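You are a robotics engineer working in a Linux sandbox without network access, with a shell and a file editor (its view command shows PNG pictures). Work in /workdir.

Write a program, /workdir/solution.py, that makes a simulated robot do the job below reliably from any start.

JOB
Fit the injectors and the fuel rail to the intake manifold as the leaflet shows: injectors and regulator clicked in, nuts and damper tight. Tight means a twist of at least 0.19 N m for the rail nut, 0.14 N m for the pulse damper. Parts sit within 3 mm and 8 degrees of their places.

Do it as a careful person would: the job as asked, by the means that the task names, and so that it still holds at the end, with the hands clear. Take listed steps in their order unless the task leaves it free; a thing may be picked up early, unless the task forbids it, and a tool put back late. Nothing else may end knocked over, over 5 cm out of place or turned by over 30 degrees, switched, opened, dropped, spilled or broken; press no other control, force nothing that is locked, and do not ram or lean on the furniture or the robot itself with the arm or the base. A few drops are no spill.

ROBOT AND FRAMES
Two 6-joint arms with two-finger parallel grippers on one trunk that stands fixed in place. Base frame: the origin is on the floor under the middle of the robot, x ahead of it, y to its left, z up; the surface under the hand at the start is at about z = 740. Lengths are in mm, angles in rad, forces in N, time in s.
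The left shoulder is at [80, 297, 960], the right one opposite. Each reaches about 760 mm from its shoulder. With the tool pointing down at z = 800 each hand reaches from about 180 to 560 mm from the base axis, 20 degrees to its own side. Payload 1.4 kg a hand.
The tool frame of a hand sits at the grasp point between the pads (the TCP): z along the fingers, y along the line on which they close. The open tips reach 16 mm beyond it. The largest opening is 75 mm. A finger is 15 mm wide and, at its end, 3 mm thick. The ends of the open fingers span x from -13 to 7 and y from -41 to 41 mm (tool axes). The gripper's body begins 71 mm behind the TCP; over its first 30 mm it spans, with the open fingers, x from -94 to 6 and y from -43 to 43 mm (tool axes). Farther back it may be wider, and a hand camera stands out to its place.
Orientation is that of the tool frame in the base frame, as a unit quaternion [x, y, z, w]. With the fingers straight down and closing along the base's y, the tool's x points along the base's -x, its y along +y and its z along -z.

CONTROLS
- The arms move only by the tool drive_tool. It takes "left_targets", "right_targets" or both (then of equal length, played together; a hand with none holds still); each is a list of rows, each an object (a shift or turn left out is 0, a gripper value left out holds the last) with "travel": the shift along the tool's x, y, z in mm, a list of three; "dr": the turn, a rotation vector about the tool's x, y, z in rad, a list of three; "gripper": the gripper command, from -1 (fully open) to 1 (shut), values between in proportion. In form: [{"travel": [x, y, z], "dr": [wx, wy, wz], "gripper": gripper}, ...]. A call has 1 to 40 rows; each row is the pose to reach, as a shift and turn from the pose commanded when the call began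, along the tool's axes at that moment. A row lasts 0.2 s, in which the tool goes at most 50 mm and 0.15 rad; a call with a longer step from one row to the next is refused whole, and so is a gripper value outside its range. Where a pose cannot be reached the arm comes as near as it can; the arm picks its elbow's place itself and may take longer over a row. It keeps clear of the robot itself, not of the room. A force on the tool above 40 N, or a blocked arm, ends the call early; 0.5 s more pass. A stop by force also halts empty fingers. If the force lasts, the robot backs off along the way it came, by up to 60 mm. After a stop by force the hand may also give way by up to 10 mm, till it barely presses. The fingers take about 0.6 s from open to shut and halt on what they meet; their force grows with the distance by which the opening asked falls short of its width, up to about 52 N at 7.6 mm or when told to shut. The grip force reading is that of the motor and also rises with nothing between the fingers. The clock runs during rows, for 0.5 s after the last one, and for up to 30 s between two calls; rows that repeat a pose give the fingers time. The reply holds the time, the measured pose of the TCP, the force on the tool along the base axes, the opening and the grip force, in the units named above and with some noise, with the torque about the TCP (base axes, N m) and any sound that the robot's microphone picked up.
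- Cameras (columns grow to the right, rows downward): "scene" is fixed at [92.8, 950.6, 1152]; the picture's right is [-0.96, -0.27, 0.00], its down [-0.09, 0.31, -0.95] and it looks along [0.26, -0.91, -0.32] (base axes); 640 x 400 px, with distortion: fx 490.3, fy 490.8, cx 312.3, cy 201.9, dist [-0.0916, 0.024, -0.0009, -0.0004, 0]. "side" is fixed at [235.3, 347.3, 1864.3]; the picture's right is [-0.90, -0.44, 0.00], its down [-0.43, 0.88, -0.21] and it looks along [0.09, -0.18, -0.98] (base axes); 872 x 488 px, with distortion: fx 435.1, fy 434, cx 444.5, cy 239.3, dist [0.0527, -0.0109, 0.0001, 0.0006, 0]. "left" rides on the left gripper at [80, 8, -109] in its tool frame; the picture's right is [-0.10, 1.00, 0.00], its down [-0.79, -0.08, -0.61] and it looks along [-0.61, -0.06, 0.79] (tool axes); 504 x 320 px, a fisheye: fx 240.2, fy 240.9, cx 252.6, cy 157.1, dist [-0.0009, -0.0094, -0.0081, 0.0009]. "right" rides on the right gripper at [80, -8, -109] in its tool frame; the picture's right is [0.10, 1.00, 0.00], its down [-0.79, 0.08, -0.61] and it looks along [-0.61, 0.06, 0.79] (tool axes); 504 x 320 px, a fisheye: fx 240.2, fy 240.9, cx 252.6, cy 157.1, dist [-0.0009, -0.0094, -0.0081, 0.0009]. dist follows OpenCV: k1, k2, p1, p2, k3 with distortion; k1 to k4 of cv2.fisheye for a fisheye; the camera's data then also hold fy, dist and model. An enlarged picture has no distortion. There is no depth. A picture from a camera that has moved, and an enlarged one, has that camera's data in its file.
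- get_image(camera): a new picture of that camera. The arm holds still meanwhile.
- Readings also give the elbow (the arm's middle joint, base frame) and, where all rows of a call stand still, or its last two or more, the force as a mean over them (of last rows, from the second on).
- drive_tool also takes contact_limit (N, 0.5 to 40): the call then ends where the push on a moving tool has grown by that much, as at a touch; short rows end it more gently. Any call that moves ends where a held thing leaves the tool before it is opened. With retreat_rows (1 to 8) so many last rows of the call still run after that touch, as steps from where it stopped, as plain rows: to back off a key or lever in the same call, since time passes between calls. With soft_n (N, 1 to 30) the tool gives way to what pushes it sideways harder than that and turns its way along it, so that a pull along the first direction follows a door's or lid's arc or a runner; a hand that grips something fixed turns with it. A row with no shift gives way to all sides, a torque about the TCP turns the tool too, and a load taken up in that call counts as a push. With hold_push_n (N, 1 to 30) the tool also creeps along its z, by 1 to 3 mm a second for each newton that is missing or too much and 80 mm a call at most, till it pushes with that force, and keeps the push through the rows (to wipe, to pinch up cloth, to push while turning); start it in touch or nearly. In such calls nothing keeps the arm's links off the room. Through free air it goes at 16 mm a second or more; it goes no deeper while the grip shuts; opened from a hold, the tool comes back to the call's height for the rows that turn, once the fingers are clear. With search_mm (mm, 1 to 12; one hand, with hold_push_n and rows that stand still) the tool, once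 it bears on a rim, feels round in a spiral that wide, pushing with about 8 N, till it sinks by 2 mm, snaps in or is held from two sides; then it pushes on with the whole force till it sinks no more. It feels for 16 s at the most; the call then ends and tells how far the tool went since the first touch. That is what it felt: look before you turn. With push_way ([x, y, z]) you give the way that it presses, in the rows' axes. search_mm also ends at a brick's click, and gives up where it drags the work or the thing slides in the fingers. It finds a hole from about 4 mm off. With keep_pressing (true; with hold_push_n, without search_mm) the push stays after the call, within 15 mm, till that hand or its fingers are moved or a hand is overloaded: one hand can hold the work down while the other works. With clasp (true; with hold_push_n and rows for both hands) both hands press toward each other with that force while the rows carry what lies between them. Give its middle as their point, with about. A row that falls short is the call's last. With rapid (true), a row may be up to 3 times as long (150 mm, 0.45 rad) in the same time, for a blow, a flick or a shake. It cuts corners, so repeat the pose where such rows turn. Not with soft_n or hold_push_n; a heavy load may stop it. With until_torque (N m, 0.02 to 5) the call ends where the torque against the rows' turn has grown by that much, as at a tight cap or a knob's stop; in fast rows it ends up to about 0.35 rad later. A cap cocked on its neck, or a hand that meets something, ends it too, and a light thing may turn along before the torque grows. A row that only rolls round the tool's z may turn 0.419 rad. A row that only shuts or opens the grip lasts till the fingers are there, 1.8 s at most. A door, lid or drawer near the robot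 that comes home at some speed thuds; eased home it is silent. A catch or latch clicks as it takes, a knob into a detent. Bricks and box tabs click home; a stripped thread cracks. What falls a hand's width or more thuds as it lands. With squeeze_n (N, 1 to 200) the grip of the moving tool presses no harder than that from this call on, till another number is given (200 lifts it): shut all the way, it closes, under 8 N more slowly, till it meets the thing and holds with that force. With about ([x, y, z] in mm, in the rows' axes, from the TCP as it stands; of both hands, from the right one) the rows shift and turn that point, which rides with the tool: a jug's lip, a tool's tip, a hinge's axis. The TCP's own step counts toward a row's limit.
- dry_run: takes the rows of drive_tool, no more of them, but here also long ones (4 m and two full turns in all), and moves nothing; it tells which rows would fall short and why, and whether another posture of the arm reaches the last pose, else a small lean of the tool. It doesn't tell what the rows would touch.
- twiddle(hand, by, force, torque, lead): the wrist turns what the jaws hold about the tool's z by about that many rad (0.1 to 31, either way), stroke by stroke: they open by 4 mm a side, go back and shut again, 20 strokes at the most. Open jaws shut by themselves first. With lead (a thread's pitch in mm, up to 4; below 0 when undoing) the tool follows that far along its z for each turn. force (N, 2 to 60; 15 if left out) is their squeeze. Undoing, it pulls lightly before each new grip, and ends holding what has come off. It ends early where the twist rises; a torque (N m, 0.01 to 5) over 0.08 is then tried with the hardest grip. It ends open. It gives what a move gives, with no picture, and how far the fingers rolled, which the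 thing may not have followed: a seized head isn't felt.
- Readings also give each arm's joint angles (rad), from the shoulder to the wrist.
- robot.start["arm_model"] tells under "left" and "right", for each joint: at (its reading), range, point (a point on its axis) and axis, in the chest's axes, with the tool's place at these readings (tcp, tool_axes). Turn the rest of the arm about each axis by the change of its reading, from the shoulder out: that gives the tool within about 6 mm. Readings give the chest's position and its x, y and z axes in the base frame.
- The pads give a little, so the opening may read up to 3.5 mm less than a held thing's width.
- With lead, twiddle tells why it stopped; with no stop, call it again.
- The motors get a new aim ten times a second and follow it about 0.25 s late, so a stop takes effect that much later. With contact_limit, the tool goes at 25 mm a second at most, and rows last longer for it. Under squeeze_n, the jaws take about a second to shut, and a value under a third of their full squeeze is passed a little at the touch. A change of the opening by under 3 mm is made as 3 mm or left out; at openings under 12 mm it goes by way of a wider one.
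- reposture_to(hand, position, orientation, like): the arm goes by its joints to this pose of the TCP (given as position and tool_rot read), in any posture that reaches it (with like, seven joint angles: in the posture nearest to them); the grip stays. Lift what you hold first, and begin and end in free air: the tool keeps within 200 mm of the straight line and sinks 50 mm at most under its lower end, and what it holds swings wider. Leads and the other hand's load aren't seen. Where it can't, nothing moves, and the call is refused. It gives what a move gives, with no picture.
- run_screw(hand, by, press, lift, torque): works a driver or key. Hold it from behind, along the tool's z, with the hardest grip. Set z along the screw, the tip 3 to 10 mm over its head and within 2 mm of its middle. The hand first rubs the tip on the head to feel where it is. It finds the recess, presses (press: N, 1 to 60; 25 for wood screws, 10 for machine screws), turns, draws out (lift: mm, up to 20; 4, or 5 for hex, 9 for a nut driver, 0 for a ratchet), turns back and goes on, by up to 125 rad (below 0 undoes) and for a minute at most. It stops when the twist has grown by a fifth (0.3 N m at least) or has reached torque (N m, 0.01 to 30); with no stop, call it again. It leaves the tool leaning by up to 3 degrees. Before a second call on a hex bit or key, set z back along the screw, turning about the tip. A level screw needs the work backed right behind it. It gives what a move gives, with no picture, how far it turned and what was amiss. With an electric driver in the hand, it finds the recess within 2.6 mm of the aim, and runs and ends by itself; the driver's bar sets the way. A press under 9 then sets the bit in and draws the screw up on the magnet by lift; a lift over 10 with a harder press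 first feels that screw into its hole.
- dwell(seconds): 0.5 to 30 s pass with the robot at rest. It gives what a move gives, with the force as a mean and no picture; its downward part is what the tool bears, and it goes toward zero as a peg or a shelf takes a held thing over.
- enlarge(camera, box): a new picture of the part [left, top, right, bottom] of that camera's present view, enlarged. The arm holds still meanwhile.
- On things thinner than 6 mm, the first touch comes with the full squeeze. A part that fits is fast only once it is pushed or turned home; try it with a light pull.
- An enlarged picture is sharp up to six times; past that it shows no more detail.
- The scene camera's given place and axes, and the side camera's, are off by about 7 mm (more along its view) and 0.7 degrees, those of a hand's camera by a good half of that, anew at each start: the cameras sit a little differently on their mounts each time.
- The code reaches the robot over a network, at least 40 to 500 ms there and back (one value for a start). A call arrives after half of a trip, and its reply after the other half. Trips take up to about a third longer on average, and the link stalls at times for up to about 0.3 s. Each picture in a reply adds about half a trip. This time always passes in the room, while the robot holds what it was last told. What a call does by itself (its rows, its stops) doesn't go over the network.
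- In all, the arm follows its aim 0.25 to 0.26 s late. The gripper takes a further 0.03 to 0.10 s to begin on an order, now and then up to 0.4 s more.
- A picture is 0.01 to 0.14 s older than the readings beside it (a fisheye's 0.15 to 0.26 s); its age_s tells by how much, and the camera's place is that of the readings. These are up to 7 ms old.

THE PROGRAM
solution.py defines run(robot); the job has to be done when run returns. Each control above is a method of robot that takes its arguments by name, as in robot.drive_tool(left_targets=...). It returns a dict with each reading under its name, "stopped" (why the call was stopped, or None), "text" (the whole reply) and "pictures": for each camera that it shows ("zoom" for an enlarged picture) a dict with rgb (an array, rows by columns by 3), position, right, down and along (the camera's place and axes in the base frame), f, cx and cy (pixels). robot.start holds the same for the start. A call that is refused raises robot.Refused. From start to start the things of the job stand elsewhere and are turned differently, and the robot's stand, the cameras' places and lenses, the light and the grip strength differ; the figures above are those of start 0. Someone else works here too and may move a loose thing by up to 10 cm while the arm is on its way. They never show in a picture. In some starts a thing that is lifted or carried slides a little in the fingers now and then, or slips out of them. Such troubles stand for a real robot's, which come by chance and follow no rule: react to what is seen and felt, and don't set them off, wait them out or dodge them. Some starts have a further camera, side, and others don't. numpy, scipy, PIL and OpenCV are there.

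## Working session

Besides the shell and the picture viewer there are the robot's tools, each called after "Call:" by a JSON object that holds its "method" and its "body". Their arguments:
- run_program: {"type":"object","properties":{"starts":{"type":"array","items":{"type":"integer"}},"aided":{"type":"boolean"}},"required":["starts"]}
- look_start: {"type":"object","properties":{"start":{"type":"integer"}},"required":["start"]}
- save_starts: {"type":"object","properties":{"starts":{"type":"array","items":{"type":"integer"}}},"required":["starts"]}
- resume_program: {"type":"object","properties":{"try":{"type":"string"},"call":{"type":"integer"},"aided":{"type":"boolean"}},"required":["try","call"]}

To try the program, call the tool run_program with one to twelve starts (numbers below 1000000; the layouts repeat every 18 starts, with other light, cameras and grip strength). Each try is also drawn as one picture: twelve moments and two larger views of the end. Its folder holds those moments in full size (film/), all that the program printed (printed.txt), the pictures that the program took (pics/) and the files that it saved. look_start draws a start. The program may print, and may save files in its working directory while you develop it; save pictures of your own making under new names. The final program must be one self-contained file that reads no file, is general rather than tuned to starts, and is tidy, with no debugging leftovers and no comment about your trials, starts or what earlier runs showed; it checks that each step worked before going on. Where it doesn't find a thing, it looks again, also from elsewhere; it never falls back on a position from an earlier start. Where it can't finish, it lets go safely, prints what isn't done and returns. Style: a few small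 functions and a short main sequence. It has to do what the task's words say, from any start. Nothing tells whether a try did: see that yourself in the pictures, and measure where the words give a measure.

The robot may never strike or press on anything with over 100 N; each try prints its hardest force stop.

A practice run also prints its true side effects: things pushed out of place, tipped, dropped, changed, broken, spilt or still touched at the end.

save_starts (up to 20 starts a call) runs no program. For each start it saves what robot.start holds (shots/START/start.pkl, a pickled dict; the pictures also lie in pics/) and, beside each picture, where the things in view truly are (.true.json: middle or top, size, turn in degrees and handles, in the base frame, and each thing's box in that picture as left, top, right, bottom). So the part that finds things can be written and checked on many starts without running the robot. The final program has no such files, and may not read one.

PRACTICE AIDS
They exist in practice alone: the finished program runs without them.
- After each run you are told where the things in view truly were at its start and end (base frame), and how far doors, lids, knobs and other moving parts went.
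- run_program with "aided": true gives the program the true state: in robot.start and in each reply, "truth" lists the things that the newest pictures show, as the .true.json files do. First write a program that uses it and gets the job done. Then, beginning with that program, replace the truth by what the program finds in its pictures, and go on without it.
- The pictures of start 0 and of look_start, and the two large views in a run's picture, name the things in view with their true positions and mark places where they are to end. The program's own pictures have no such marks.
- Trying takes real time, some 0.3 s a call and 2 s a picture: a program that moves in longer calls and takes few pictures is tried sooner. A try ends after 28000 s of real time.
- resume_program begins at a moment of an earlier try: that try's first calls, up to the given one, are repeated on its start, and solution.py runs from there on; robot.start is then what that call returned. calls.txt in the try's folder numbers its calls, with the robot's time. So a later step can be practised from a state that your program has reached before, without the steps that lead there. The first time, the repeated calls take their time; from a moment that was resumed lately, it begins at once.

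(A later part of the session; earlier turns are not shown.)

```bash
cd /workdir && cat src/c_view.py src/f_sight.py src/g_find.py
```

```text
# ---------------------------------------------------------------- pictures

# An edge of a strongly coloured part shows that colour on one side: these weigh red, green and blue for it.
PAINTS = {"orange": [0.85, -0.3, -0.55], "green": [-0.85, 1.4, -0.55], "red": [1.0, -0.9, -0.1]}


class View:
    """A picture with its lens and the camera's pose (x right, y down, z along the view)."""

    def __init__(self, picture):
        self.rgb = np.ascontiguousarray(picture["rgb"])
        self.model = picture.get("model", "pinhole")
        self.dist = np.asarray(picture.get("dist", np.zeros(5)), float)
        self.focal = np.array([picture["f"], picture.get("fy", picture["f"])], float)
        self.centre = np.array([picture["cx"], picture["cy"]], float)
        self.size = np.array(self.rgb.shape[1::-1])
        self.given = frame(picture["position"], picture["along"], np.asarray(picture["right"], float))
        self.at = self.given
        self.smooth = cv2.GaussianBlur(np.log(self.rgb.astype(np.float32) + 12), (0, 0), 0.8)

    def pixels(self, local):
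        """Where points given in the camera's frame show."""
        k, flat, z = self.dist, local[..., :2], local[..., 2:]
        r = np.maximum(norm(flat, axis=-1, keepdims=True), 1e-9)
        if self.model == "fisheye":
            a = np.minimum(np.arctan2(r, z), 1.45)
            return flat / r * a * np.polyval([k[3], k[2], k[1], k[0], 1], a * a) * self.focal + self.centre
        flat = flat / np.maximum(z, 0.2 * r)
        r2 = np.minimum((flat ** 2).sum(-1, keepdims=True), 2.0)
        skew = 2 * flat * (flat @ k[[3, 2]])[..., None] + r2 * k[[3, 2]]
        return (flat * (1 + k[0] * r2 + k[1] * r2 ** 2) + skew) * self.focal + self.centre

    def project(self, points):
        return self.pixels(apply(inverse(self.at), points))

    def rays(self, pixels):
        flat = (np.asarray(pixels, float).reshape(-1, 1, 2) - self.centre) / self.focal
        if self.model == "fisheye":
            flat = cv2.fisheye.undistortPoints(flat, np.eye(3), self.dist)
        else:
            flat = cv2.undistortPoints(flat, np.eye(3), self.dist)
        return unit(np.c_[flat[:, 0], np.ones(len(flat))]) @ self.at[:3, :3].T

    def on_level(self, pixels, z):
        rays = self.rays(pixels)
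        return self.at[:3, 3] + rays * ((z - self.at[2, 3]) / np.minimum(rays[:, 2:], -1e-3))

    def inside(self, pixels, margin=0):
        ok = ((pixels >= margin) & (pixels <= self.size - 1 - margin)).all(-1)
        if self.model == "fisheye":
            ok &= norm(pixels - self.centre, axis=-1) < 0.485 * self.size[0] - margin
        return ok


def sample(image, pixels):
    p = pixels.astype(np.float32)
    return cv2.remap(image, p[..., 0], p[..., 1], cv2.INTER_LINEAR, borderMode=cv2.BORDER_REPLICATE)


class Outline:
    """The edges of a shape that a view shows, as points. The shape's pose is given in the camera's frame."""

    def __init__(self, view, shape, local, screens=(), step=None):
        self.view, self.shape, self.eye = view, shape, inverse(local)[:3, 3]
        parts = [solid.outline(self.eye, step or np.clip(shape.reach / 40, 0.7, 2.5)) for solid in shape]
        points, tangents = (np.vstack([part[i] for part in parts]) for i in (0, 1))
        index = np.flatnonzero(view.inside(view.pixels(apply(local, points)), 3))
        for screen, at in [(shape, local), *screens]:
            if len(index):
                back = inverse(at)
                index = index[~screen.hides(apply(back @ local, points[index]), back[:3, 3])]
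        self.points, self.tangents = points[index], tangents[index]
        owners = np.repeat(range(len(shape)), [len(part[0]) for part in parts])[index]
        self.paint = np.array([PAINTS.get(solid.colour, 0 * X) for solid in shape])[owners]
        self.telling = np.array([solid not in BAR for solid in shape])[owners]
        self.scale = view.focal[0] / norm(self.points - self.eye, axis=1)
        self.place(local)

    def holds_for(self, local):
        return angle(inverse(local)[:3, 3] - self.shape.middle, self.eye - self.shape.middle) < 0.03

    def place(self, local):
        self.origin = self.view.pixels(apply(local, self.points))
        self.along = unit(self.view.pixels(apply(local, self.points + 0.1 * self.tangents)) - self.origin)
        self.normal = self.along[:, ::-1] * [1, -1]

    def moved(self, local):
        return ((self.view.pixels(apply(local, self.points)) - self.origin) * self.normal).sum(-1)

    def search(self, span):
        """For each point, the picture's edges within a span: their offsets and strengths, and how sharply to aim."""
        if not len(self.points):
            return np.zeros((0, 4)), np.zeros((0, 4)), np.zeros(0)
        span = np.clip(span * np.median(self.scale), 3, 60)
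        steps = np.arange(-int(span) - 2, int(span) + 3)
        line = self.origin[:, None] + steps[None, :, None] * self.normal[:, None]
        profile = sum(sample(self.view.smooth, line + k * self.along[:, None]) for k in (-1.5, 0, 1.5)) / 3
        slope = norm(profile[:, 2:] - profile[:, :-2], axis=-1) * self.view.inside(line[:, 1:-1], 1)
        before, here, after = slope[:, :-2], slope[:, 1:-1], slope[:, 2:]
        tinge = ndimage.maximum_filter1d(((profile - self.view.arm.grey) * self.paint[:, None]).sum(-1), 7)[:, 2:-2]
        painted = np.where(self.paint.any(1)[:, None], np.clip(tinge / 0.2 - 0.5, 0.05, 1), 1)
        peaks = np.where((here > before) & (here >= after), here * painted, 0)
        exact = steps[2:-2] + 0.5 * (before - after) / np.minimum(before - 2 * here + after, -1e-6)
        best = np.argsort(-peaks, axis=1)[:, :4]
        peaks = np.take_along_axis(peaks, best, 1)
        strength = peaks ** 2 / (peaks ** 2 + 0.15 ** 2) * np.sqrt(peaks / (peaks[:, :1] + 1e-6))
        return np.take_along_axis(exact, best, 1) * (peaks > 0), strength, np.full(len(peaks), max(span / 5.5, 0.75))


def fit(place, spread, spans, start=None):
    """Adjusts numbers, which are zero give or take their spread, till shapes lie on the pictures' edges.

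    place(numbers) lists (view, shape, its pose in the camera's frame, what may hide it). Edges are sought
    within each of the spans in turn. Returns the numbers, their covariance and the outlines, each with
    the sureness of its points.
    """
    spread, eye = np.asarray(spread, float), np.eye(len(spread))
    x, outlines = np.zeros(len(spread)) if start is None else start / spread, itertools.repeat(None)
    for span in spans:
        items = place(x * spread)
        outlines = [old if old and old.holds_for(item[2]) else Outline(*item) for old, item in zip(outlines, items)]
        for outline, item in zip(outlines, items):
            outline.place(item[2])
        offset, strength, sharp = (np.concatenate(column) for column in zip(*[o.search(span) for o in outlines]))
        varied = np.array([[item[2] for item in place((x + e) * spread)] for e in eye * 1e-3])
        slope = np.hstack([outline.moved(varied[:, i]) for i, outline in enumerate(outlines)]).T * 1e3
        play, move = 0.2 * np.concatenate([outline.scale for outline in outlines]), np.zeros(len(x))
        for width in np.geomspace(2.6, 1, 10)[:, None] * sharp:
            gap = offset - (slope @ move)[:, None]
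            share = strength * np.exp(-0.5 * (gap / width[:, None]) ** 2)
            sure = share.sum(1) / (share.sum(1) + 0.15)
            weight = 0.5 * sure / (width ** 2 + play ** 2)
            stiffness = slope.T @ (slope * weight[:, None]) + eye
            move += np.linalg.solve(stiffness, slope.T @ (weight * (share * gap).sum(1) / (share.sum(1) + 1e-9)) - x - move)
        x = x + move
    for outline, part in zip(outlines, np.split(sure, np.cumsum([len(outline.points) for outline in outlines]))):
        outline.sure = part
    return x * spread, np.linalg.inv(stiffness) * np.outer(spread, spread), outlines


# ---------------------------------------------------------------- finding things

@functools.lru_cache(maxsize=3)
def edge_maps(view, blur):
    """For each of eight directions, how much more of an edge across it each pixel is than its surroundings."""
    dx, dy = (cv2.Sobel(view.smooth, cv2.CV_32F, *order) / 4 for order in ((1, 0), (0, 1)))
    xx, xy, yy = ((a * b).sum(-1) for a, b in ((dx, dx), (dx, dy), (dy, dy)))
    maps = []
    for a in np.arange(8) * np.pi / 8:
        share = (xx * np.cos(a) ** 2 + xy * np.sin(2 * a) + yy * np.sin(a) ** 2) / (xx + yy + 1e-9)
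        edge = (share ** 3 * (xx + yy) / (xx + yy + 0.04)).astype(np.float32)
        maps.append(cv2.GaussianBlur(edge, (0, 0), blur) - cv2.blur(edge, (41, 41)))
    return np.array(maps)


def screens_for(view, but):
    """What may hide a thing in a view, with poses in the camera's frame."""
    back = inverse(view.at)
    others = [(thing.shape, back @ thing.at) for thing in view.arm.things if thing is not but]
    other_hand = view.arm.other
    return view.hand + others + [(shape, back @ other_hand.at) for shape in (fingers(round(other_hand.gap)), HAND_BODY)]


def edge_scores(view, maps, outline, pixels):
    """How well an outline lies on edges, for many places in the picture of its points."""
    bins = np.round(np.arctan2(outline.normal[:, 1], outline.normal[:, 0]) * 8 / np.pi).astype(int) % 8
    whole = np.clip(pixels.round().astype(int), 0, view.size - 1)
    return (maps[bins, whole[..., 1], whole[..., 0]] * view.inside(pixels)).sum(-1) / (len(bins) + 5)


def sureness(outlines, strict=False):
    """The share of the outlines' points that lie on edges; if strict, of those that tell how a thing is turned."""
    sure = np.concatenate([outline.sure[outline.telling] if strict else outline.sure for outline in outlines])
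    return sure.sum() / (len(sure) + 8)


def first_sight(view, manifold, reach):
    """The sureness, pose and doubt of a camera, when both it and the manifold's place are hardly known."""
    def fitted(camera, start=None):
        swings = [difference(camera, turned(camera, axis * 1e-3, manifold.middle)) * 70 for axis in np.eye(3)]
        root = np.transpose([*np.eye(6)[:3] * 12, *swings])
        numbers, doubt, outlines = fit(
            lambda x: [(view, manifold.shape, inverse(nudged(camera, root @ x)) @ manifold.at, view.hand)],
            np.ones(6), [22, 16, 10, 5, 3], start)
        return sureness(outlines), nudged(camera, root @ numbers), root @ doubt @ root.T

    maps, guesses = edge_maps(view, 2.2), []
    shifts = grid(np.arange(-reach, reach, 4.5), np.arange(-1.4 * reach, 1.4 * reach, 4.5), [0])
    for yaw in np.arange(-0.24, 0.25, 0.04):
        at = manifold.at @ upright([0, 0, 0], yaw)
        outline = Outline(view, manifold.shape, inverse(view.at) @ at, step=14)
        scores = edge_scores(view, maps, outline, view.project(apply(at, outline.points) + shifts[:, None]))
        guesses += [(scores[i], shifted(at, shifts[i])) for i in np.argsort(-scores)[:60]]
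    best = max((fitted(manifold.at @ inverse(at) @ view.at) for _, at in apart(guesses, 25)[:8]), key=lambda one: one[0])
    for start in np.r_[np.eye(6)[2:], -np.eye(6)[2:]] * 1.3:
        best = max(best, fitted(best[1], start), key=lambda one: one[0])
    return best


def apart(guesses, gap):
    """The best guesses (score, pose), without those that lie near a better one."""
    kept = []
    for score, at in sorted(guesses, key=lambda guess: -guess[0]):
        if all(norm(at[:3, 3] - other[:3, 3]) + 40 * norm(at[:3, :3] - other[:3, :3]) > gap for _, other in kept):
            kept.append((score, at))
    return kept


def play_of(thing, spread=None):
    """The axes, in a thing's frame, along and about which its pose is in doubt, and by how much."""
    if not thing.arm:
        return pose(thing.shape.middle), spread or [0.8, 0.8, 0.5, 0.002, 0.025, 0.004]
    tool, spine = inverse(thing.hold), thing.kind.spine[:3, 2]
    axes = frame(apply(tool, PINCH), spine, np.cross(tool[:3, 1], spine))
    return axes, [3, 1, 5, 0.01, 0.05, 0.004] if thing.kind is RAIL else [2, 1, 2, 0.02, 0.06, 0.04]


def measure(views, thing=None, spread=None, good=0.52):
    """Fits the cameras, and a thing, to the manifold and to what is fitted to it, all at once. Tells how well.

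    It starts anew from elsewhere, some times, till the fit is good.
    """
    arms, things = list(dict.fromkeys(view.arm for view in views)), views[0].arm.things
    free = [other for other in things if other is thing or other.fitted and other.kind is RAIL]
    shown = [things[0], *free] + [other for other in things if other.fitted and other.kind is INJECTOR and other not in free]
    roots, plays = [arm.root() for arm in arms], [play_of(other, spread if other is thing else None) for other in free]
    screens = {(view, other): screens_for(view, other) for view in views for other in shown}

    def poses(x):
        steps = iter(x.reshape(-1, 6))
        at = {arm: nudged(arm.at @ arm.mount, root @ next(steps)) for arm, root in zip(arms, roots)}
        for other, (axes, _) in zip(free, plays):
            base = other.seat if other.fitted else other.rest
            base = at[other.arm] @ inverse(other.arm.mount) @ other.hold if other.arm else base
            at[other] = base @ nudged(axes, next(steps)) @ inverse(axes)
        return at

    def placed(x):
        at = poses(x)
        backs = {arm: inverse(at[arm]) for arm in arms}
        return [(view, other.shape, backs[view.arm] @ at.get(other, other.rest), screens[view, other])
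                for view in views for other in shown]

    def attempt(spans, start=None):
        numbers, doubt, outlines = fit(placed, spread, spans, start)
        groups = [[o for o in outlines if o.view.arm is arm and o.shape is not (thing and thing.shape)] for arm in arms]
        own = [sureness(outlines[shown.index(thing)::len(shown)], True)] if thing else []
        return [sureness(group) for group in groups] + own, numbers, doubt

    spread, wide = np.concatenate([np.ones(6 * len(arms))] + [play for _, play in plays]), [9, 5, 2.5, 1.2]
    things_still = np.where(np.arange(len(spread)) < 6 * len(arms), 1, 0.02)
    found = [attempt([1.5, 1.2], fit(placed, spread * things_still, wide[:3])[0]), attempt(wide)]
    for count, start in enumerate([*np.random.default_rng(0).normal(0, spread, (8, len(spread))), None]):
        sure, numbers, doubt = max(found, key=lambda one: min(one[0]) + one[0][-1])
        if start is None or min(sure) > 0.52 and sure[-1] > good:
            break
        found.append(attempt(wide[1:], numbers + start * (things_still < 1)) if count % 2 else attempt(wide, start))
    if min(sure) > 0.38:
        at = poses(numbers)
        for i, (arm, root) in enumerate(zip(arms, roots)):
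            arm.learn(at[arm], root @ doubt[6 * i:6 * i + 6, 6 * i:6 * i + 6] @ root.T * (1 if sure[i] > 0.5 else 100))
        for other in free:
            other.rest, other.hold = at[other], inverse(other.arm.at) @ at[other] if other.arm else None
        for view in views:
            view.at = at[view.arm]
    return min(sure)


def twist_of(views, thing):
    """By how much a thing is turned about its axis from its known pose, going by the part that sticks out of it."""
    stub, yaws = Shape(thing.shape[-1]), np.sinh(np.linspace(-1.86, 1.86, 131))
    scores, weights = 0, 20
    for view in (view for view in views if view.model != "fisheye"):
        local, maps = inverse(view.at) @ thing.at, edge_maps(view, 1.5)
        screens = screens_for(view, thing) + [(Shape(*thing.shape[:-1]), local)]
        outlines = [Outline(view, stub, local @ upright(0 * Z, yaw), screens, 1.5) for yaw in yaws]
        weight = np.array([len(outline.points) + 5 for outline in outlines])
        scores += weight * [edge_scores(view, maps, outline, outline.origin) for outline in outlines]
        weights += weight
    return yaws[(scores / weights - 0.05 * np.minimum(np.abs(yaws), 1.3)).argmax()]


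def pictures(arm, points, size):
    """A whole picture, and enlarged ones of those points that the camera can see."""
    arm.rest()
    whole = arm.picture()
    return [whole] + [arm.picture(point, size) for point in np.array(points)[in_sight(whole, points)]]


def fit_mount(arm):
    """Learns from the fingers' outlines how the camera sits on the hand."""
    views = []
    for gap in (22, 75):
        arm.jaws(gap)
        arm.rest()
        views.append((arm.picture(apply(arm.at, [-8, 0, 0]), 125), fingers(round(arm.gap, 1))))
    mount = arm.mount
    numbers, _, outlines = fit(lambda x: [(view, shape, inverse(nudged(mount, x)), [], 1.0) for view, shape in views],
                               [3] * 3 + [0.005] * 3, [8, 4, 1.8, 1])
    if sureness(outlines) > 0.4:
        arm.mount = nudged(mount, numbers)


# ---------------------------------------------------------------- finding loose things

# Each colour's ranges of hue, saturation and brightness, measured from the manifold's grey.
COLOURS = {"green": (135, 161, 0.33, 9, -9, 9), "red": (-8, 20, 0.4, 9, -9, 9), "orange": (25, 44, 0.48, 9, -9, 9),
           "wood": (43, 72, 0.2, 0.75, -9, 9), "gold": (63, 110, 0.5, 1.3, -9, 9), "yellow": (70, 95, 1.1, 9, -9, 9),
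           "black": (-180, 180, 0, 0.35, -9, -0.9), "dark": (-180, 180, 0, 0.35, -9, -0.55),
           "white": (-180, 180, 0, 0.15, 0.05, 9)}
BASES = (MANIFOLD, SEAL_BOARD, FITTINGS_BOARD, RAIL_REST)


def open_pixels(view):
    """Which pixels the hand does not cover."""
    mask, (shape, local) = np.ones(view.rgb.shape[:2], np.float32), view.hand[0]
    for solid in shape:
        cv2.fillConvexPoly(mask, cv2.convexHull(view.pixels(apply(local, solid.corners)).astype(np.int32)), 0)
    return mask


@functools.lru_cache(maxsize=8)
def coloured(view, colour):
    r, g, b = np.moveaxis(view.smooth - view.arm.grey, -1, 0)
    values = np.degrees(np.arctan2(g - b, r - g)), np.hypot(g - b, r - g), (r + g + b) / 3
    ranges = np.reshape(COLOURS[colour], (3, 2))
    return open_pixels(view) * np.all([(v >= low) & (v <= high) for v, (low, high) in zip(values, ranges)], axis=0)


def in_sight(view, points):
    pixels = view.project(points)
    return view.inside(pixels, 2) & (sample(open_pixels(view), pixels[None])[0] > 0.5)


def first_hit(things, starts, rays):
    """Where rays that run downward meet the table or what stands on it as a base."""
    heights = np.arange(TABLE + 75, TABLE - 0.5, -1.0)
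    points = starts[..., None, :] + rays[..., None, :] * ((heights - starts[..., 2:]) / rays[..., 2:])[..., None]
    hit = points[..., 2] <= TABLE
    for thing in things:
        if thing.kind in BASES:
            hit |= (thing.shape.distance(apply(inverse(thing.at), points.reshape(-1, 3)), 1) <= 0).reshape(hit.shape)
    return points[np.arange(len(points)), hit.argmax(-1)]


def ground(things, points):
    return first_hit(things, np.reshape(points, (-1, 3)), -Z)[:, 2]


def crowds(view, mask, size):
    """The rays through the densest parts of a mask, for patches of some mm, and where they meet the ground."""
    eye, middle = view.at[:3, 3], view.rays(view.size * [0.5, 0.2 if view.model == "fisheye" else 0.5])[0]
    size = view.focal[0] * size * max(-middle[2], 0.3) / (eye[2] - TABLE)
    share = cv2.GaussianBlur(mask, (0, 0), size)
    tops = (share == ndimage.maximum_filter(share, int(3 * size) + 3)) & (share > 0.08)
    pixels = np.argwhere(tops)[np.argsort(-share[tops])][:80, ::-1]
    rays = view.rays(np.vstack([view.centre, pixels]))[1:]
    rays = rays[view.inside(pixels, 2) & (rays[:, 2] < -0.3)]
    return rays, first_hit(view.arm.things, eye, rays)


def lies_within(things, places, corners):
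    local = apply(inverse(things[0].at), places)[:, :2]
    return ((local > corners[0]) & (local < corners[1])).all(1)


def spots(view, kind, count=6):
    """The likeliest places of a thing of this kind, by its colour, that no known thing explains."""
    rays, hits = crowds(view, coloured(view, kind.colour), min(kind.paint.std(0).max() * 0.7, 30))
    places = hits + rays * apply(kind.rests[0], kind.paint)[:, 2].mean() / rays[:, 2:]
    free = lies_within(view.arm.things, places, WORKPLACE)
    for thing in view.arm.things:
        place, hit, eye = (apply(inverse(thing.at), points) for points in (places, hits, view.at[:3, 3]))
        if thing.kind.colour == kind.colour:
            free &= ~thing.shape.hides(hit, eye) & (thing.shape.distance(hit, 10) > 3)
        if thing.kind not in BASES:
            free &= thing.shape.distance(place, 10) > 2
    return places[free][:count]


def bare_pixels(view, level, corners, step):
    """Which pixels look at a level, between some corners, with nothing known in the way."""
    columns, rows = (np.arange((step - 1) / 2, size, step) for size in view.size)
    points = view.on_level(grid(rows, columns)[:, ::-1], level)
    bare = lies_within(view.arm.things, points, corners)
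    bare[bare] = ~unseen(view.arm, points[bare], view.at[:3, 3])
    return cv2.resize(bare.reshape(len(rows), -1).astype(np.float32), view.size) * open_pixels(view)


def blots(view, kind):
    """The places on the bare table where the picture shows edges; a grey thing has no colour to tell it by."""
    bare = cv2.erode(bare_pixels(view, TABLE + 1, INNER_TABLE, 4), np.ones((13, 13)))
    edges = norm(np.array(np.gradient(view.smooth.mean(-1))), axis=0) > 0.05
    rays, hits = crowds(view, bare * edges, 0.4 * kind.shape.reach)
    return (hits + rays * kind.shape.middle[2] / rays[:, 2:])[:3]


def grain_of(kind):
    return float(np.clip(kind.shape.reach / 24, 0.9, 6))


def scan(view, kind, place, rests, yaws=(-np.pi, np.pi)):
    """Guesses (score, pose) of how a thing of the kind rests with its coloured part near a place."""
    grain, scale = grain_of(kind), view.focal[0] / norm(place - view.at[:3, 3])
    edges = edge_maps(view, round(max(grain * scale * 0.8, 1) * 2) / 2)
    colour = cv2.GaussianBlur(coloured(view, kind.colour), (0, 0), max(grain * scale * 0.5, 0.7))
    shifts, painted = grid(*[np.arange(-10, 11) * grain] * 2), []
    level = np.median(ground(view.arm.things, place + grid([-4, 0, 4], [-4, 0, 4], [0])))
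    if view.model != "fisheye":
        bare = bare_pixels(view, level + 10, WORKPLACE, 12)
        edges, colour = edges * bare, colour * bare + 0.6 * (1 - bare)

    def pixels(points):
        here = view.project(points)
        return here + np.tensordot(shifts, [view.project(points + axis) - here for axis in (X, Y)], 1)

    for rest in rests:
        twins = max(1, sum(rest[2, :3] @ twin[:3, :3] @ rest[2, :3] > 0.999 for twin in kind.twins))
        step = 2.5 * grain / kind.shape.reach if twins < 12 else 7
        for yaw in np.arange(yaws[0], min(yaws[1], yaws[0] + 2 * np.pi / twins), step):
            at = upright(Z * level, yaw) @ rest
            at = shifted(at, (place - apply(at, kind.paint).mean(0)) * [1, 1, 0])
            painted.append((sample(colour, pixels(apply(at, kind.paint))).mean(1), at))
    enough, guesses = 0.7 * max(shares.max() for shares, _ in painted), []
    for shares, at in painted:
        if shares.max() >= enough:
            outline = Outline(view, kind.shape, inverse(view.at) @ at, step=2.2 * grain)
            scores = edge_scores(view, edges, outline, pixels(apply(at, outline.points))) + 0.15 * shares
            guesses.append((scores.max(), shifted(at, np.r_[shifts[scores.argmax()], 0])))
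    return apart(guesses, 8 * grain)


def refine(views, thing, spread, spans, axes=None, play=1.5):
    """Fits a thing's pose, which is in doubt by a spread along and about some axes. Returns its quality and pose.

    Pictures taken from elsewhere than the first may each be off by some play.
    """
    shape, at, middle = thing.shape, thing.at, thing.middle
    axes = pose(middle) if axes is None else axes
    screens = [screens_for(view, thing) for view in views]
    apart_from_first = [norm(view.at[:3, 3] - views[0].at[:3, 3]) > 5 for view in views]

    def moved(x):
        return nudged(axes, x[:6]) @ inverse(axes) @ at

    def placed(x):
        offsets = iter(x[6:].reshape(-1, 3))
        return [(view, shape, inverse(view.at) @ shifted(moved(x), next(offsets) if off else 0), hiding)
                for view, off, hiding in zip(views, apart_from_first, screens)]

    numbers, _, outlines = fit(placed, np.r_[spread, [play] * 3 * sum(apart_from_first)], spans)
    return sureness(outlines, True) * min(1, 0.5 + tint(views, thing, moved(numbers))), moved(numbers)


def tint(views, thing, at):
    """The share of a thing's coloured part that shows its colour."""
    points, shares = apply(at, thing.kind.paint), []
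    for view in views:
        seen, others = in_sight(view, points), [(other.shape, other.at) for other in view.arm.things if other is not thing]
        for shape, place in others + [(shape, at) for shape in thing.kind.unpainted]:
            seen &= ~shape.hides(*[apply(inverse(place), p) for p in (points, view.at[:3, 3])])
        shares += list(sample(coloured(view, thing.kind.colour), view.project(points)[None])[0][seen])
    return sum(shares) / (len(shares) + 3)


def identify(views, kind, guesses, known=(0, None)):
    """The best quality and pose that a thing of the kind has, of some guesses and one that is known."""
    grain, slack = grain_of(kind), 0.25 if kind in (INJECTOR, REGULATOR) else 0.06 if kind is RAIL else 0.012
    spread, found = [3 * grain, 3 * grain, 2 + 20 * slack, slack, slack, 0.2], [known]
    for _, at in guesses:
        points = apply(at, kind.skin)
        best = sorted(views, key=lambda view: -in_sight(view, points).mean() / norm(view.at[:3, 3] - at[:3, 3]))[:4]
        found.append(refine(best, Thing(kind, at), spread, [3 * grain, 1.8 * grain, 0.7 * grain]))
    return max(found, key=lambda pair: pair[0])


def find_large(views, kind):
    """The best quality and pose of a large thing, from whole pictures."""
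    seeds = [(view, place) for view in views for place in spots(view, kind, 2)]
    ring = kind.shape.reach * 0.8 * spun(12)[:, :3, 0]
    seeds.sort(key=lambda seed: seed[0].rays(seed[0].project(seed[1]))[0, 2] - in_sight(seed[0], seed[1] + ring).mean())
    chosen = []
    for view, place in seeds:
        if sum(norm(place - other) < 100 for _, other in chosen) < 2:
            chosen.append((view, place))
    guesses = [guess for view, place in chosen[:6] for guess in scan(view, kind, place, kind.rests)[:2]]
    if kind is not RAIL:
        return identify(views, kind, guesses)
    best = identify(views, kind, guesses + [(0, shifted(views[0].arm.things[0].at, Z * (RAIL_SEAT + 5)))])
    for _ in range(2 if best[0] else 0):
        best = identify(views, kind, [(0, best[1] @ other_way) for other_way in BAR_TURNS], best)
    return best


def find_leaflet(views, manifold):
    places = apply(manifold.at, grid([280, 380], [-180, -60, 60, 180], [140]))
    best = sorted(views, key=lambda view: -in_sight(view, places - [70, 0, 130]).sum())[:2]
    guesses = [guess for view, place in itertools.product(best, places)
               for guess in scan(view, LEAFLET, place, LEAFLET.rests, (-0.5, 0.5))]
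    return identify(views, LEAFLET, apart(guesses, 40)[:6])
```

```bash
cd /workdir && cat src/h_survey.py
```

```text
# ---------------------------------------------------------------- the bench and what is on it

SEEN = 0.5
LARGE = {SEAL_BOARD: 0.4, FITTINGS_BOARD: 0.4, RAIL: 0.45, RAIL_REST: 0.5, LEAFLET: 0.4}
PARTS = {SEAL: 4, INJECTOR: 4, SPACER: 2, NUT: 2, REGULATOR: 1, DAMPER: 1, RAIL: 1, DRIVER: 1}
PINS = {SEAL: (SEAL_BOARD, [(-85, 48), (-61, 16), (-85, -16), (-61, -48)]),
        SPACER: (FITTINGS_BOARD, [(-75, 45.5), (-75, -4.5)]), NUT: (FITTINGS_BOARD, [(-15, 45.5), (-15, -4.5)]),
        DAMPER: (FITTINGS_BOARD, [(-45, -47)]), DRIVER: (FITTINGS_BOARD, [(69.5, -42)])}
LEANING = {INJECTOR: [lying(10 + 35 * abs(slope) - 40 * slope, slope, roll)
                      for slope in (-0.7, -0.35, 0, 0.35, 0.7) for roll in np.arange(8) * np.pi / 4],
           REGULATOR: [lying(20 - 20 * slope, slope, roll) for slope in (-0.8, 0.3) for roll in np.arange(8) * np.pi / 4]}


class Bench:
    """The two arms and the things that are known."""

    def __init__(self, robot):
        self.manifold = Thing(MANIFOLD, pose([480, -10, TABLE]))
        self.things, self.lost, self.last_seen, self.views = [self.manifold], [], {}, []
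        self.arms = [Arm(robot, side, self.things) for side in ("left", "right")]
        self.arms[0].other, self.arms[1].other = self.arms[::-1]

    def all(self, kind):
        return [thing for thing in self.things if thing.kind is kind]

    def nearest_arms(self, point):
        return sorted(self.arms, key=lambda arm: norm(arm.shoulder[:3, 3] - point))


@contextlib.contextmanager
def keeping_high(arm):
    """Keeps the arm over the height of whatever may lie on the table."""
    unknown = Thing(Kind("unknown", Box([200, -600, 0], [900, 900, 140])), pose(Z * TABLE))
    arm.things.append(unknown)
    try:
        yield unknown
    finally:
        arm.things.remove(unknown)


def view_from_above(arm, point, distance, slope, tried=()):
    with keeping_high(arm) as unknown:
        return go_and_see(arm, point, distance, slope, tried, unknown)


def recall(views):
    """Sets an arm's readings back to those at which it took some pictures."""
    arm = views[0].arm
    arm.wander = np.zeros(6)
    arm.set_read(views[0].given @ inverse(arm.given_mount))
    for view in views:
        view.at = arm.at @ arm.mount
    return views


def learn_anew(manifold, anchor, seed, looks):
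    """Learns an arm's errors from the manifold: from a seed look, then from all. Tells how many disagree.

    The anchor arm says where the manifold stands; the other one learns where it is itself.
    """
    arm, view = seed[0].arm, seed[0]
    arm.unlearn()
    _, camera, doubt = first_sight(recall(seed)[0], manifold, 150 if anchor else 70)
    off = (apply(view.at @ inverse(camera), manifold.middle) - manifold.middle) * [anchor, anchor, 0]
    manifold.rest = shifted(manifold.rest, off)
    arm.doubt[:2, :2] += np.eye(2) * (30 if anchor else 10) ** 2
    arm.learn(shifted(camera, off), 9 * doubt)
    return sum(measure(recall(views), good=0.65) < 0.5 or norm(arm.wander[:3]) > 6 for views in looks)


def look_round(arm, manifold, anchor, out, across, tilt):
    """Finds the manifold and looks at it from some more sides. Returns the whole pictures if they agree."""
    with keeping_high(arm):
        move(arm, pose([out, across * arm.sign, 1040], turn(-Z * 0.35 * arm.sign) @ DOWN @ turn(-Y * tilt)))
    looks = [pictures(arm, [manifold.middle], 400)]
    if learn_anew(manifold, anchor, looks[0], looks):
        return []
    point = apply(manifold.at, [20, 60 * arm.sign, 40])
    for slope in (0.8, 1.3, 0.6):
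        if view_from_above(arm, point, 300, slope, [views[0].at[:3, 3] for views in looks]):
            looks.append(pictures(arm, [point], 260))
    agree = len(looks) > 2 and any(learn_anew(manifold, anchor, seed, looks) <= odd for odd in (0, 1) for seed in looks)
    return [views[0] for views in looks] if agree else []


def calibrate(arm, manifold, anchor):
    """Learns the arm's errors and its camera's grey from the manifold. Returns the pictures."""
    for start in ((370, 110, 0.15), (400, 180, 0.3), (330, 60, 0.1), (420, 80, 0.2), (350, 150, 0.25)):
        if views := look_round(arm, manifold, anchor, *start):
            break
    else:
        raise Trouble("the manifold is not to be seen")
    casting = apply(manifold.at, np.r_[grid([-10, 10], range(-150, 150, 10), [37]),
                                       grid([100, 112], range(-150, 140, 10), [66])])
    arm.grey = np.median(np.vstack([sample(view.smooth, view.project(casting)[None])[0][in_sight(view, casting)]
                                    for view in views]), 0)
    if anchor:
        off = np.r_[-arm.error[:2], 0]
        arm.error[:2], manifold.rest = 0, shifted(manifold.rest, off)
        arm.set_read(arm.read)
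        for view in views:
            view.at = shifted(view.at, off)
    return views


def sweep(arm, slope=1.3):
    """Wide pictures of the arm's half of the table."""
    views = []
    for x, y in ((340, 120), (340, 380), (540, 430), (720, 400), (620, 200)):
        if view_from_above(arm, np.array([x, y * arm.sign, TABLE + 10]), 350, slope):
            arm.rest()
            views.append(arm.picture())
    return views


def get_bearings(bench):
    """Calibrates the arms that have not been yet, and keeps their wide pictures of the table."""
    for arm in bench.arms:
        with keeping_high(arm):
            park(arm)
    for arm in bench.arms:
        if all(view.arm is not arm for view in bench.views):
            fit_mount(arm)
            bench.views += calibrate(arm, bench.manifold, not bench.views) + sweep(arm)
            with keeping_high(arm):
                park(arm)


def survey(bench):
    """Finds the large things, then the small ones."""
    for kind in LARGE:
        if not bench.all(kind):
            search(bench, kind, bench.views)
    if not bench.all(RAIL_REST):
        bench.things += [Thing(RAIL_REST, upright([*rail.at[:2, 3], TABLE], yaw_of(rail.at)))
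                         for rail in bench.all(RAIL) if 8 < rail.at[2, 3] - TABLE < 30 and rail.at[2, 2] > 0.9]
    for kind in (DRIVER, SPACER, NUT, DAMPER, REGULATOR, SEAL, INJECTOR):
        if len(bench.all(kind)) < PARTS[kind]:
            search(bench, kind, bench.views, on_pins(bench, kind))
    for kind, count in PARTS.items():
        if len(bench.all(kind)) < count:
            with contextlib.suppress(Trouble):
                look_for(bench, kind)


def on_pins(bench, kind):
    """The places on the boards that are meant for things of the kind."""
    board_kind, pins = PINS.get(kind, (None, []))
    return [apply(board.at, [way * x, way * y, BOARD_TOP + kind.paint[:, 2].mean()]) for board in bench.all(board_kind)
            for way in np.sign(board.at[0, 0]) * np.array([1, -1]) for x, y in pins]


def likely_places(kind, views):
    """Where there are signs of a thing of the kind, first where there are in most pictures."""
    for signs in (blots, spots) if kind is DAMPER else (spots, blots):
        seen = np.vstack([np.zeros((0, 3))] + [signs(view, kind) for view in views])
        for _ in range(7):
            if len(seen):
                near = norm(seen[:, None] - seen, axis=-1) < 25
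                crowd = near[near.sum(1).argmax()]
                yield np.median(seen[crowd], 0)
                seen = seen[~crowd]


def grounded(bench, kind, at):
    """A thing that has been seen at a pose, raised a little if that has it sunk into the ground."""
    points = apply(at, kind.skin)
    return Thing(kind, shifted(at, Z * np.clip(ground(bench.things, points).min() - points[:, 2].min(), 0, 5)))


def credible(bench, thing, quality):
    """Whether a find is a further thing. It takes more in the manifold's shadows, and where finds have come to nothing."""
    def nearby(others, gap):
        return sum(other.kind is thing.kind and norm(other.middle - thing.middle) < gap for other in others)

    aloof = MANIFOLD.shape.distance(apply(inverse(bench.manifold.at), [thing.middle]))
    shaded = thing.kind in (SPACER, DAMPER) and aloof < 25
    return not nearby(bench.things, 10) and (quality > SEEN + 0.14 or not shaded and nearby(bench.lost, 15) < 2)


def search(bench, kind, views, places=()):
    """Finds things of the kind at some places or where wide pictures hint at them. Tells whether all are known."""
    if kind in LARGE:
        quality, at = find_leaflet(views, bench.manifold) if kind is LEAFLET else find_large(views, kind)
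        bench.things += [grounded(bench, kind, at)] if quality > LARGE[kind] else []
        return bool(bench.all(kind))
    for place in itertools.chain(places, likely_places(kind, views)):
        if all(thing.shape.distance(apply(inverse(thing.at), [place]))[0] > 6 for thing in bench.all(kind)):
            quality, at = inspect(bench, kind, place)
            if quality > SEEN and credible(bench, Thing(kind, at), quality):
                bench.things.append(grounded(bench, kind, at))
        if len(bench.all(kind)) >= PARTS[kind]:
            return True
    return False


def look_for(bench, kind, near=None):
    """Looks for missing things of a kind: round a place, then all over the table, each time from other sides."""
    tried, views = [], []
    for slope in (1.3, 1.0, 0.8) if near is not None else ():
        place = np.r_[near[:2], ground(bench.things, near) + 12]
        for arm in bench.nearest_arms(near):
            park(arm.other)
            if view_from_above(arm, place, 300, slope, tried):
                views = pictures(arm, [place], 300) + (views if kind is RAIL else [])
                hints = [] if tried or near[2] > place[2] + 20 else [place]
                if (tried or kind is not RAIL) and search(bench, kind, views, hints):
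                    return
                tried.append(views[0].at[:3, 3])
                break
    for slope, arm in itertools.product((1.0, 1.45, 0.7), bench.arms):
        park(arm.other)
        if search(bench, kind, sweep(arm, slope), on_pins(bench, kind)):
            return
    bench.lost.clear()
    raise Trouble(f"no further {kind.name} is to be found", 3)


def close_view(bench, place, size, tried):
    """An enlarged picture of a place, from where an arm is if that will do, else from a new side."""
    around = place + grid([-15, 15], [-15, 15], [5])
    for arm in bench.nearest_arms(place):
        camera = arm.at @ arm.mount
        local = apply(inverse(camera), around)
        near = norm(local, axis=1).max() < 280 and (unit(local)[:, 2] > 0.85).all()
        if tried or not near or fingers(round(arm.gap)).hides(apply(arm.mount, local), arm.mount[:3, 3]).any():
            park(arm.other)
            if not go_and_see(arm, place, 200, 1.15, tried):
                continue
            arm.rest()
        return arm.picture(place, size)


def recognise(views, kind, place, before):
    """The best quality and pose of a thing of the kind near a place, given the best one so far."""
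    best = identify(views, kind, scan(views[0], kind, place, kind.rests)[:3] + ([before] if before[0] else []))
    for spot in spots(views[0], kind, 3):
        if best[0] < SEEN and 6 < norm(spot - place) < 45:
            best = identify(views, kind, scan(views[0], kind, spot, kind.rests)[:2], best)
    if kind in LEANING and len(views) > 1 and 0.25 < best[0] < 0.56:
        heading = np.arctan2(best[1][1, 2], best[1][0, 2])
        for yaw in (heading, heading + np.pi):
            guesses = scan(views[0], kind, apply(best[1], kind.paint).mean(0), LEANING[kind], (yaw - 0.45, yaw + 0.45))
            best = identify(views, kind, guesses[:3], best)
    if kind in LEANING and 0.25 < best[0] < 0.6:
        best = identify(views, kind, [(0, best[1] @ upright(0 * Z, twist_of(views, Thing(kind, best[1]))))], best)
    return best


def inspect(bench, kind, place):
    """The best quality and pose of a thing of the kind at a place. What can lean is seen from two sides."""
    views, best = [], (0, None)
    while len(views) < 3:
        view = close_view(bench, place, 2 * kind.shape.reach + 60, [view.at[:3, 3] for view in views])
        if view is None:
            break
        views.insert(0, view)
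        best = recognise(views, kind, place, best)
        if best[0] < 0.25 or best[0] > SEEN and (kind not in LEANING or len(views) > 1):
            break
        place = apply(best[1], kind.paint).mean(0)
    return best
```

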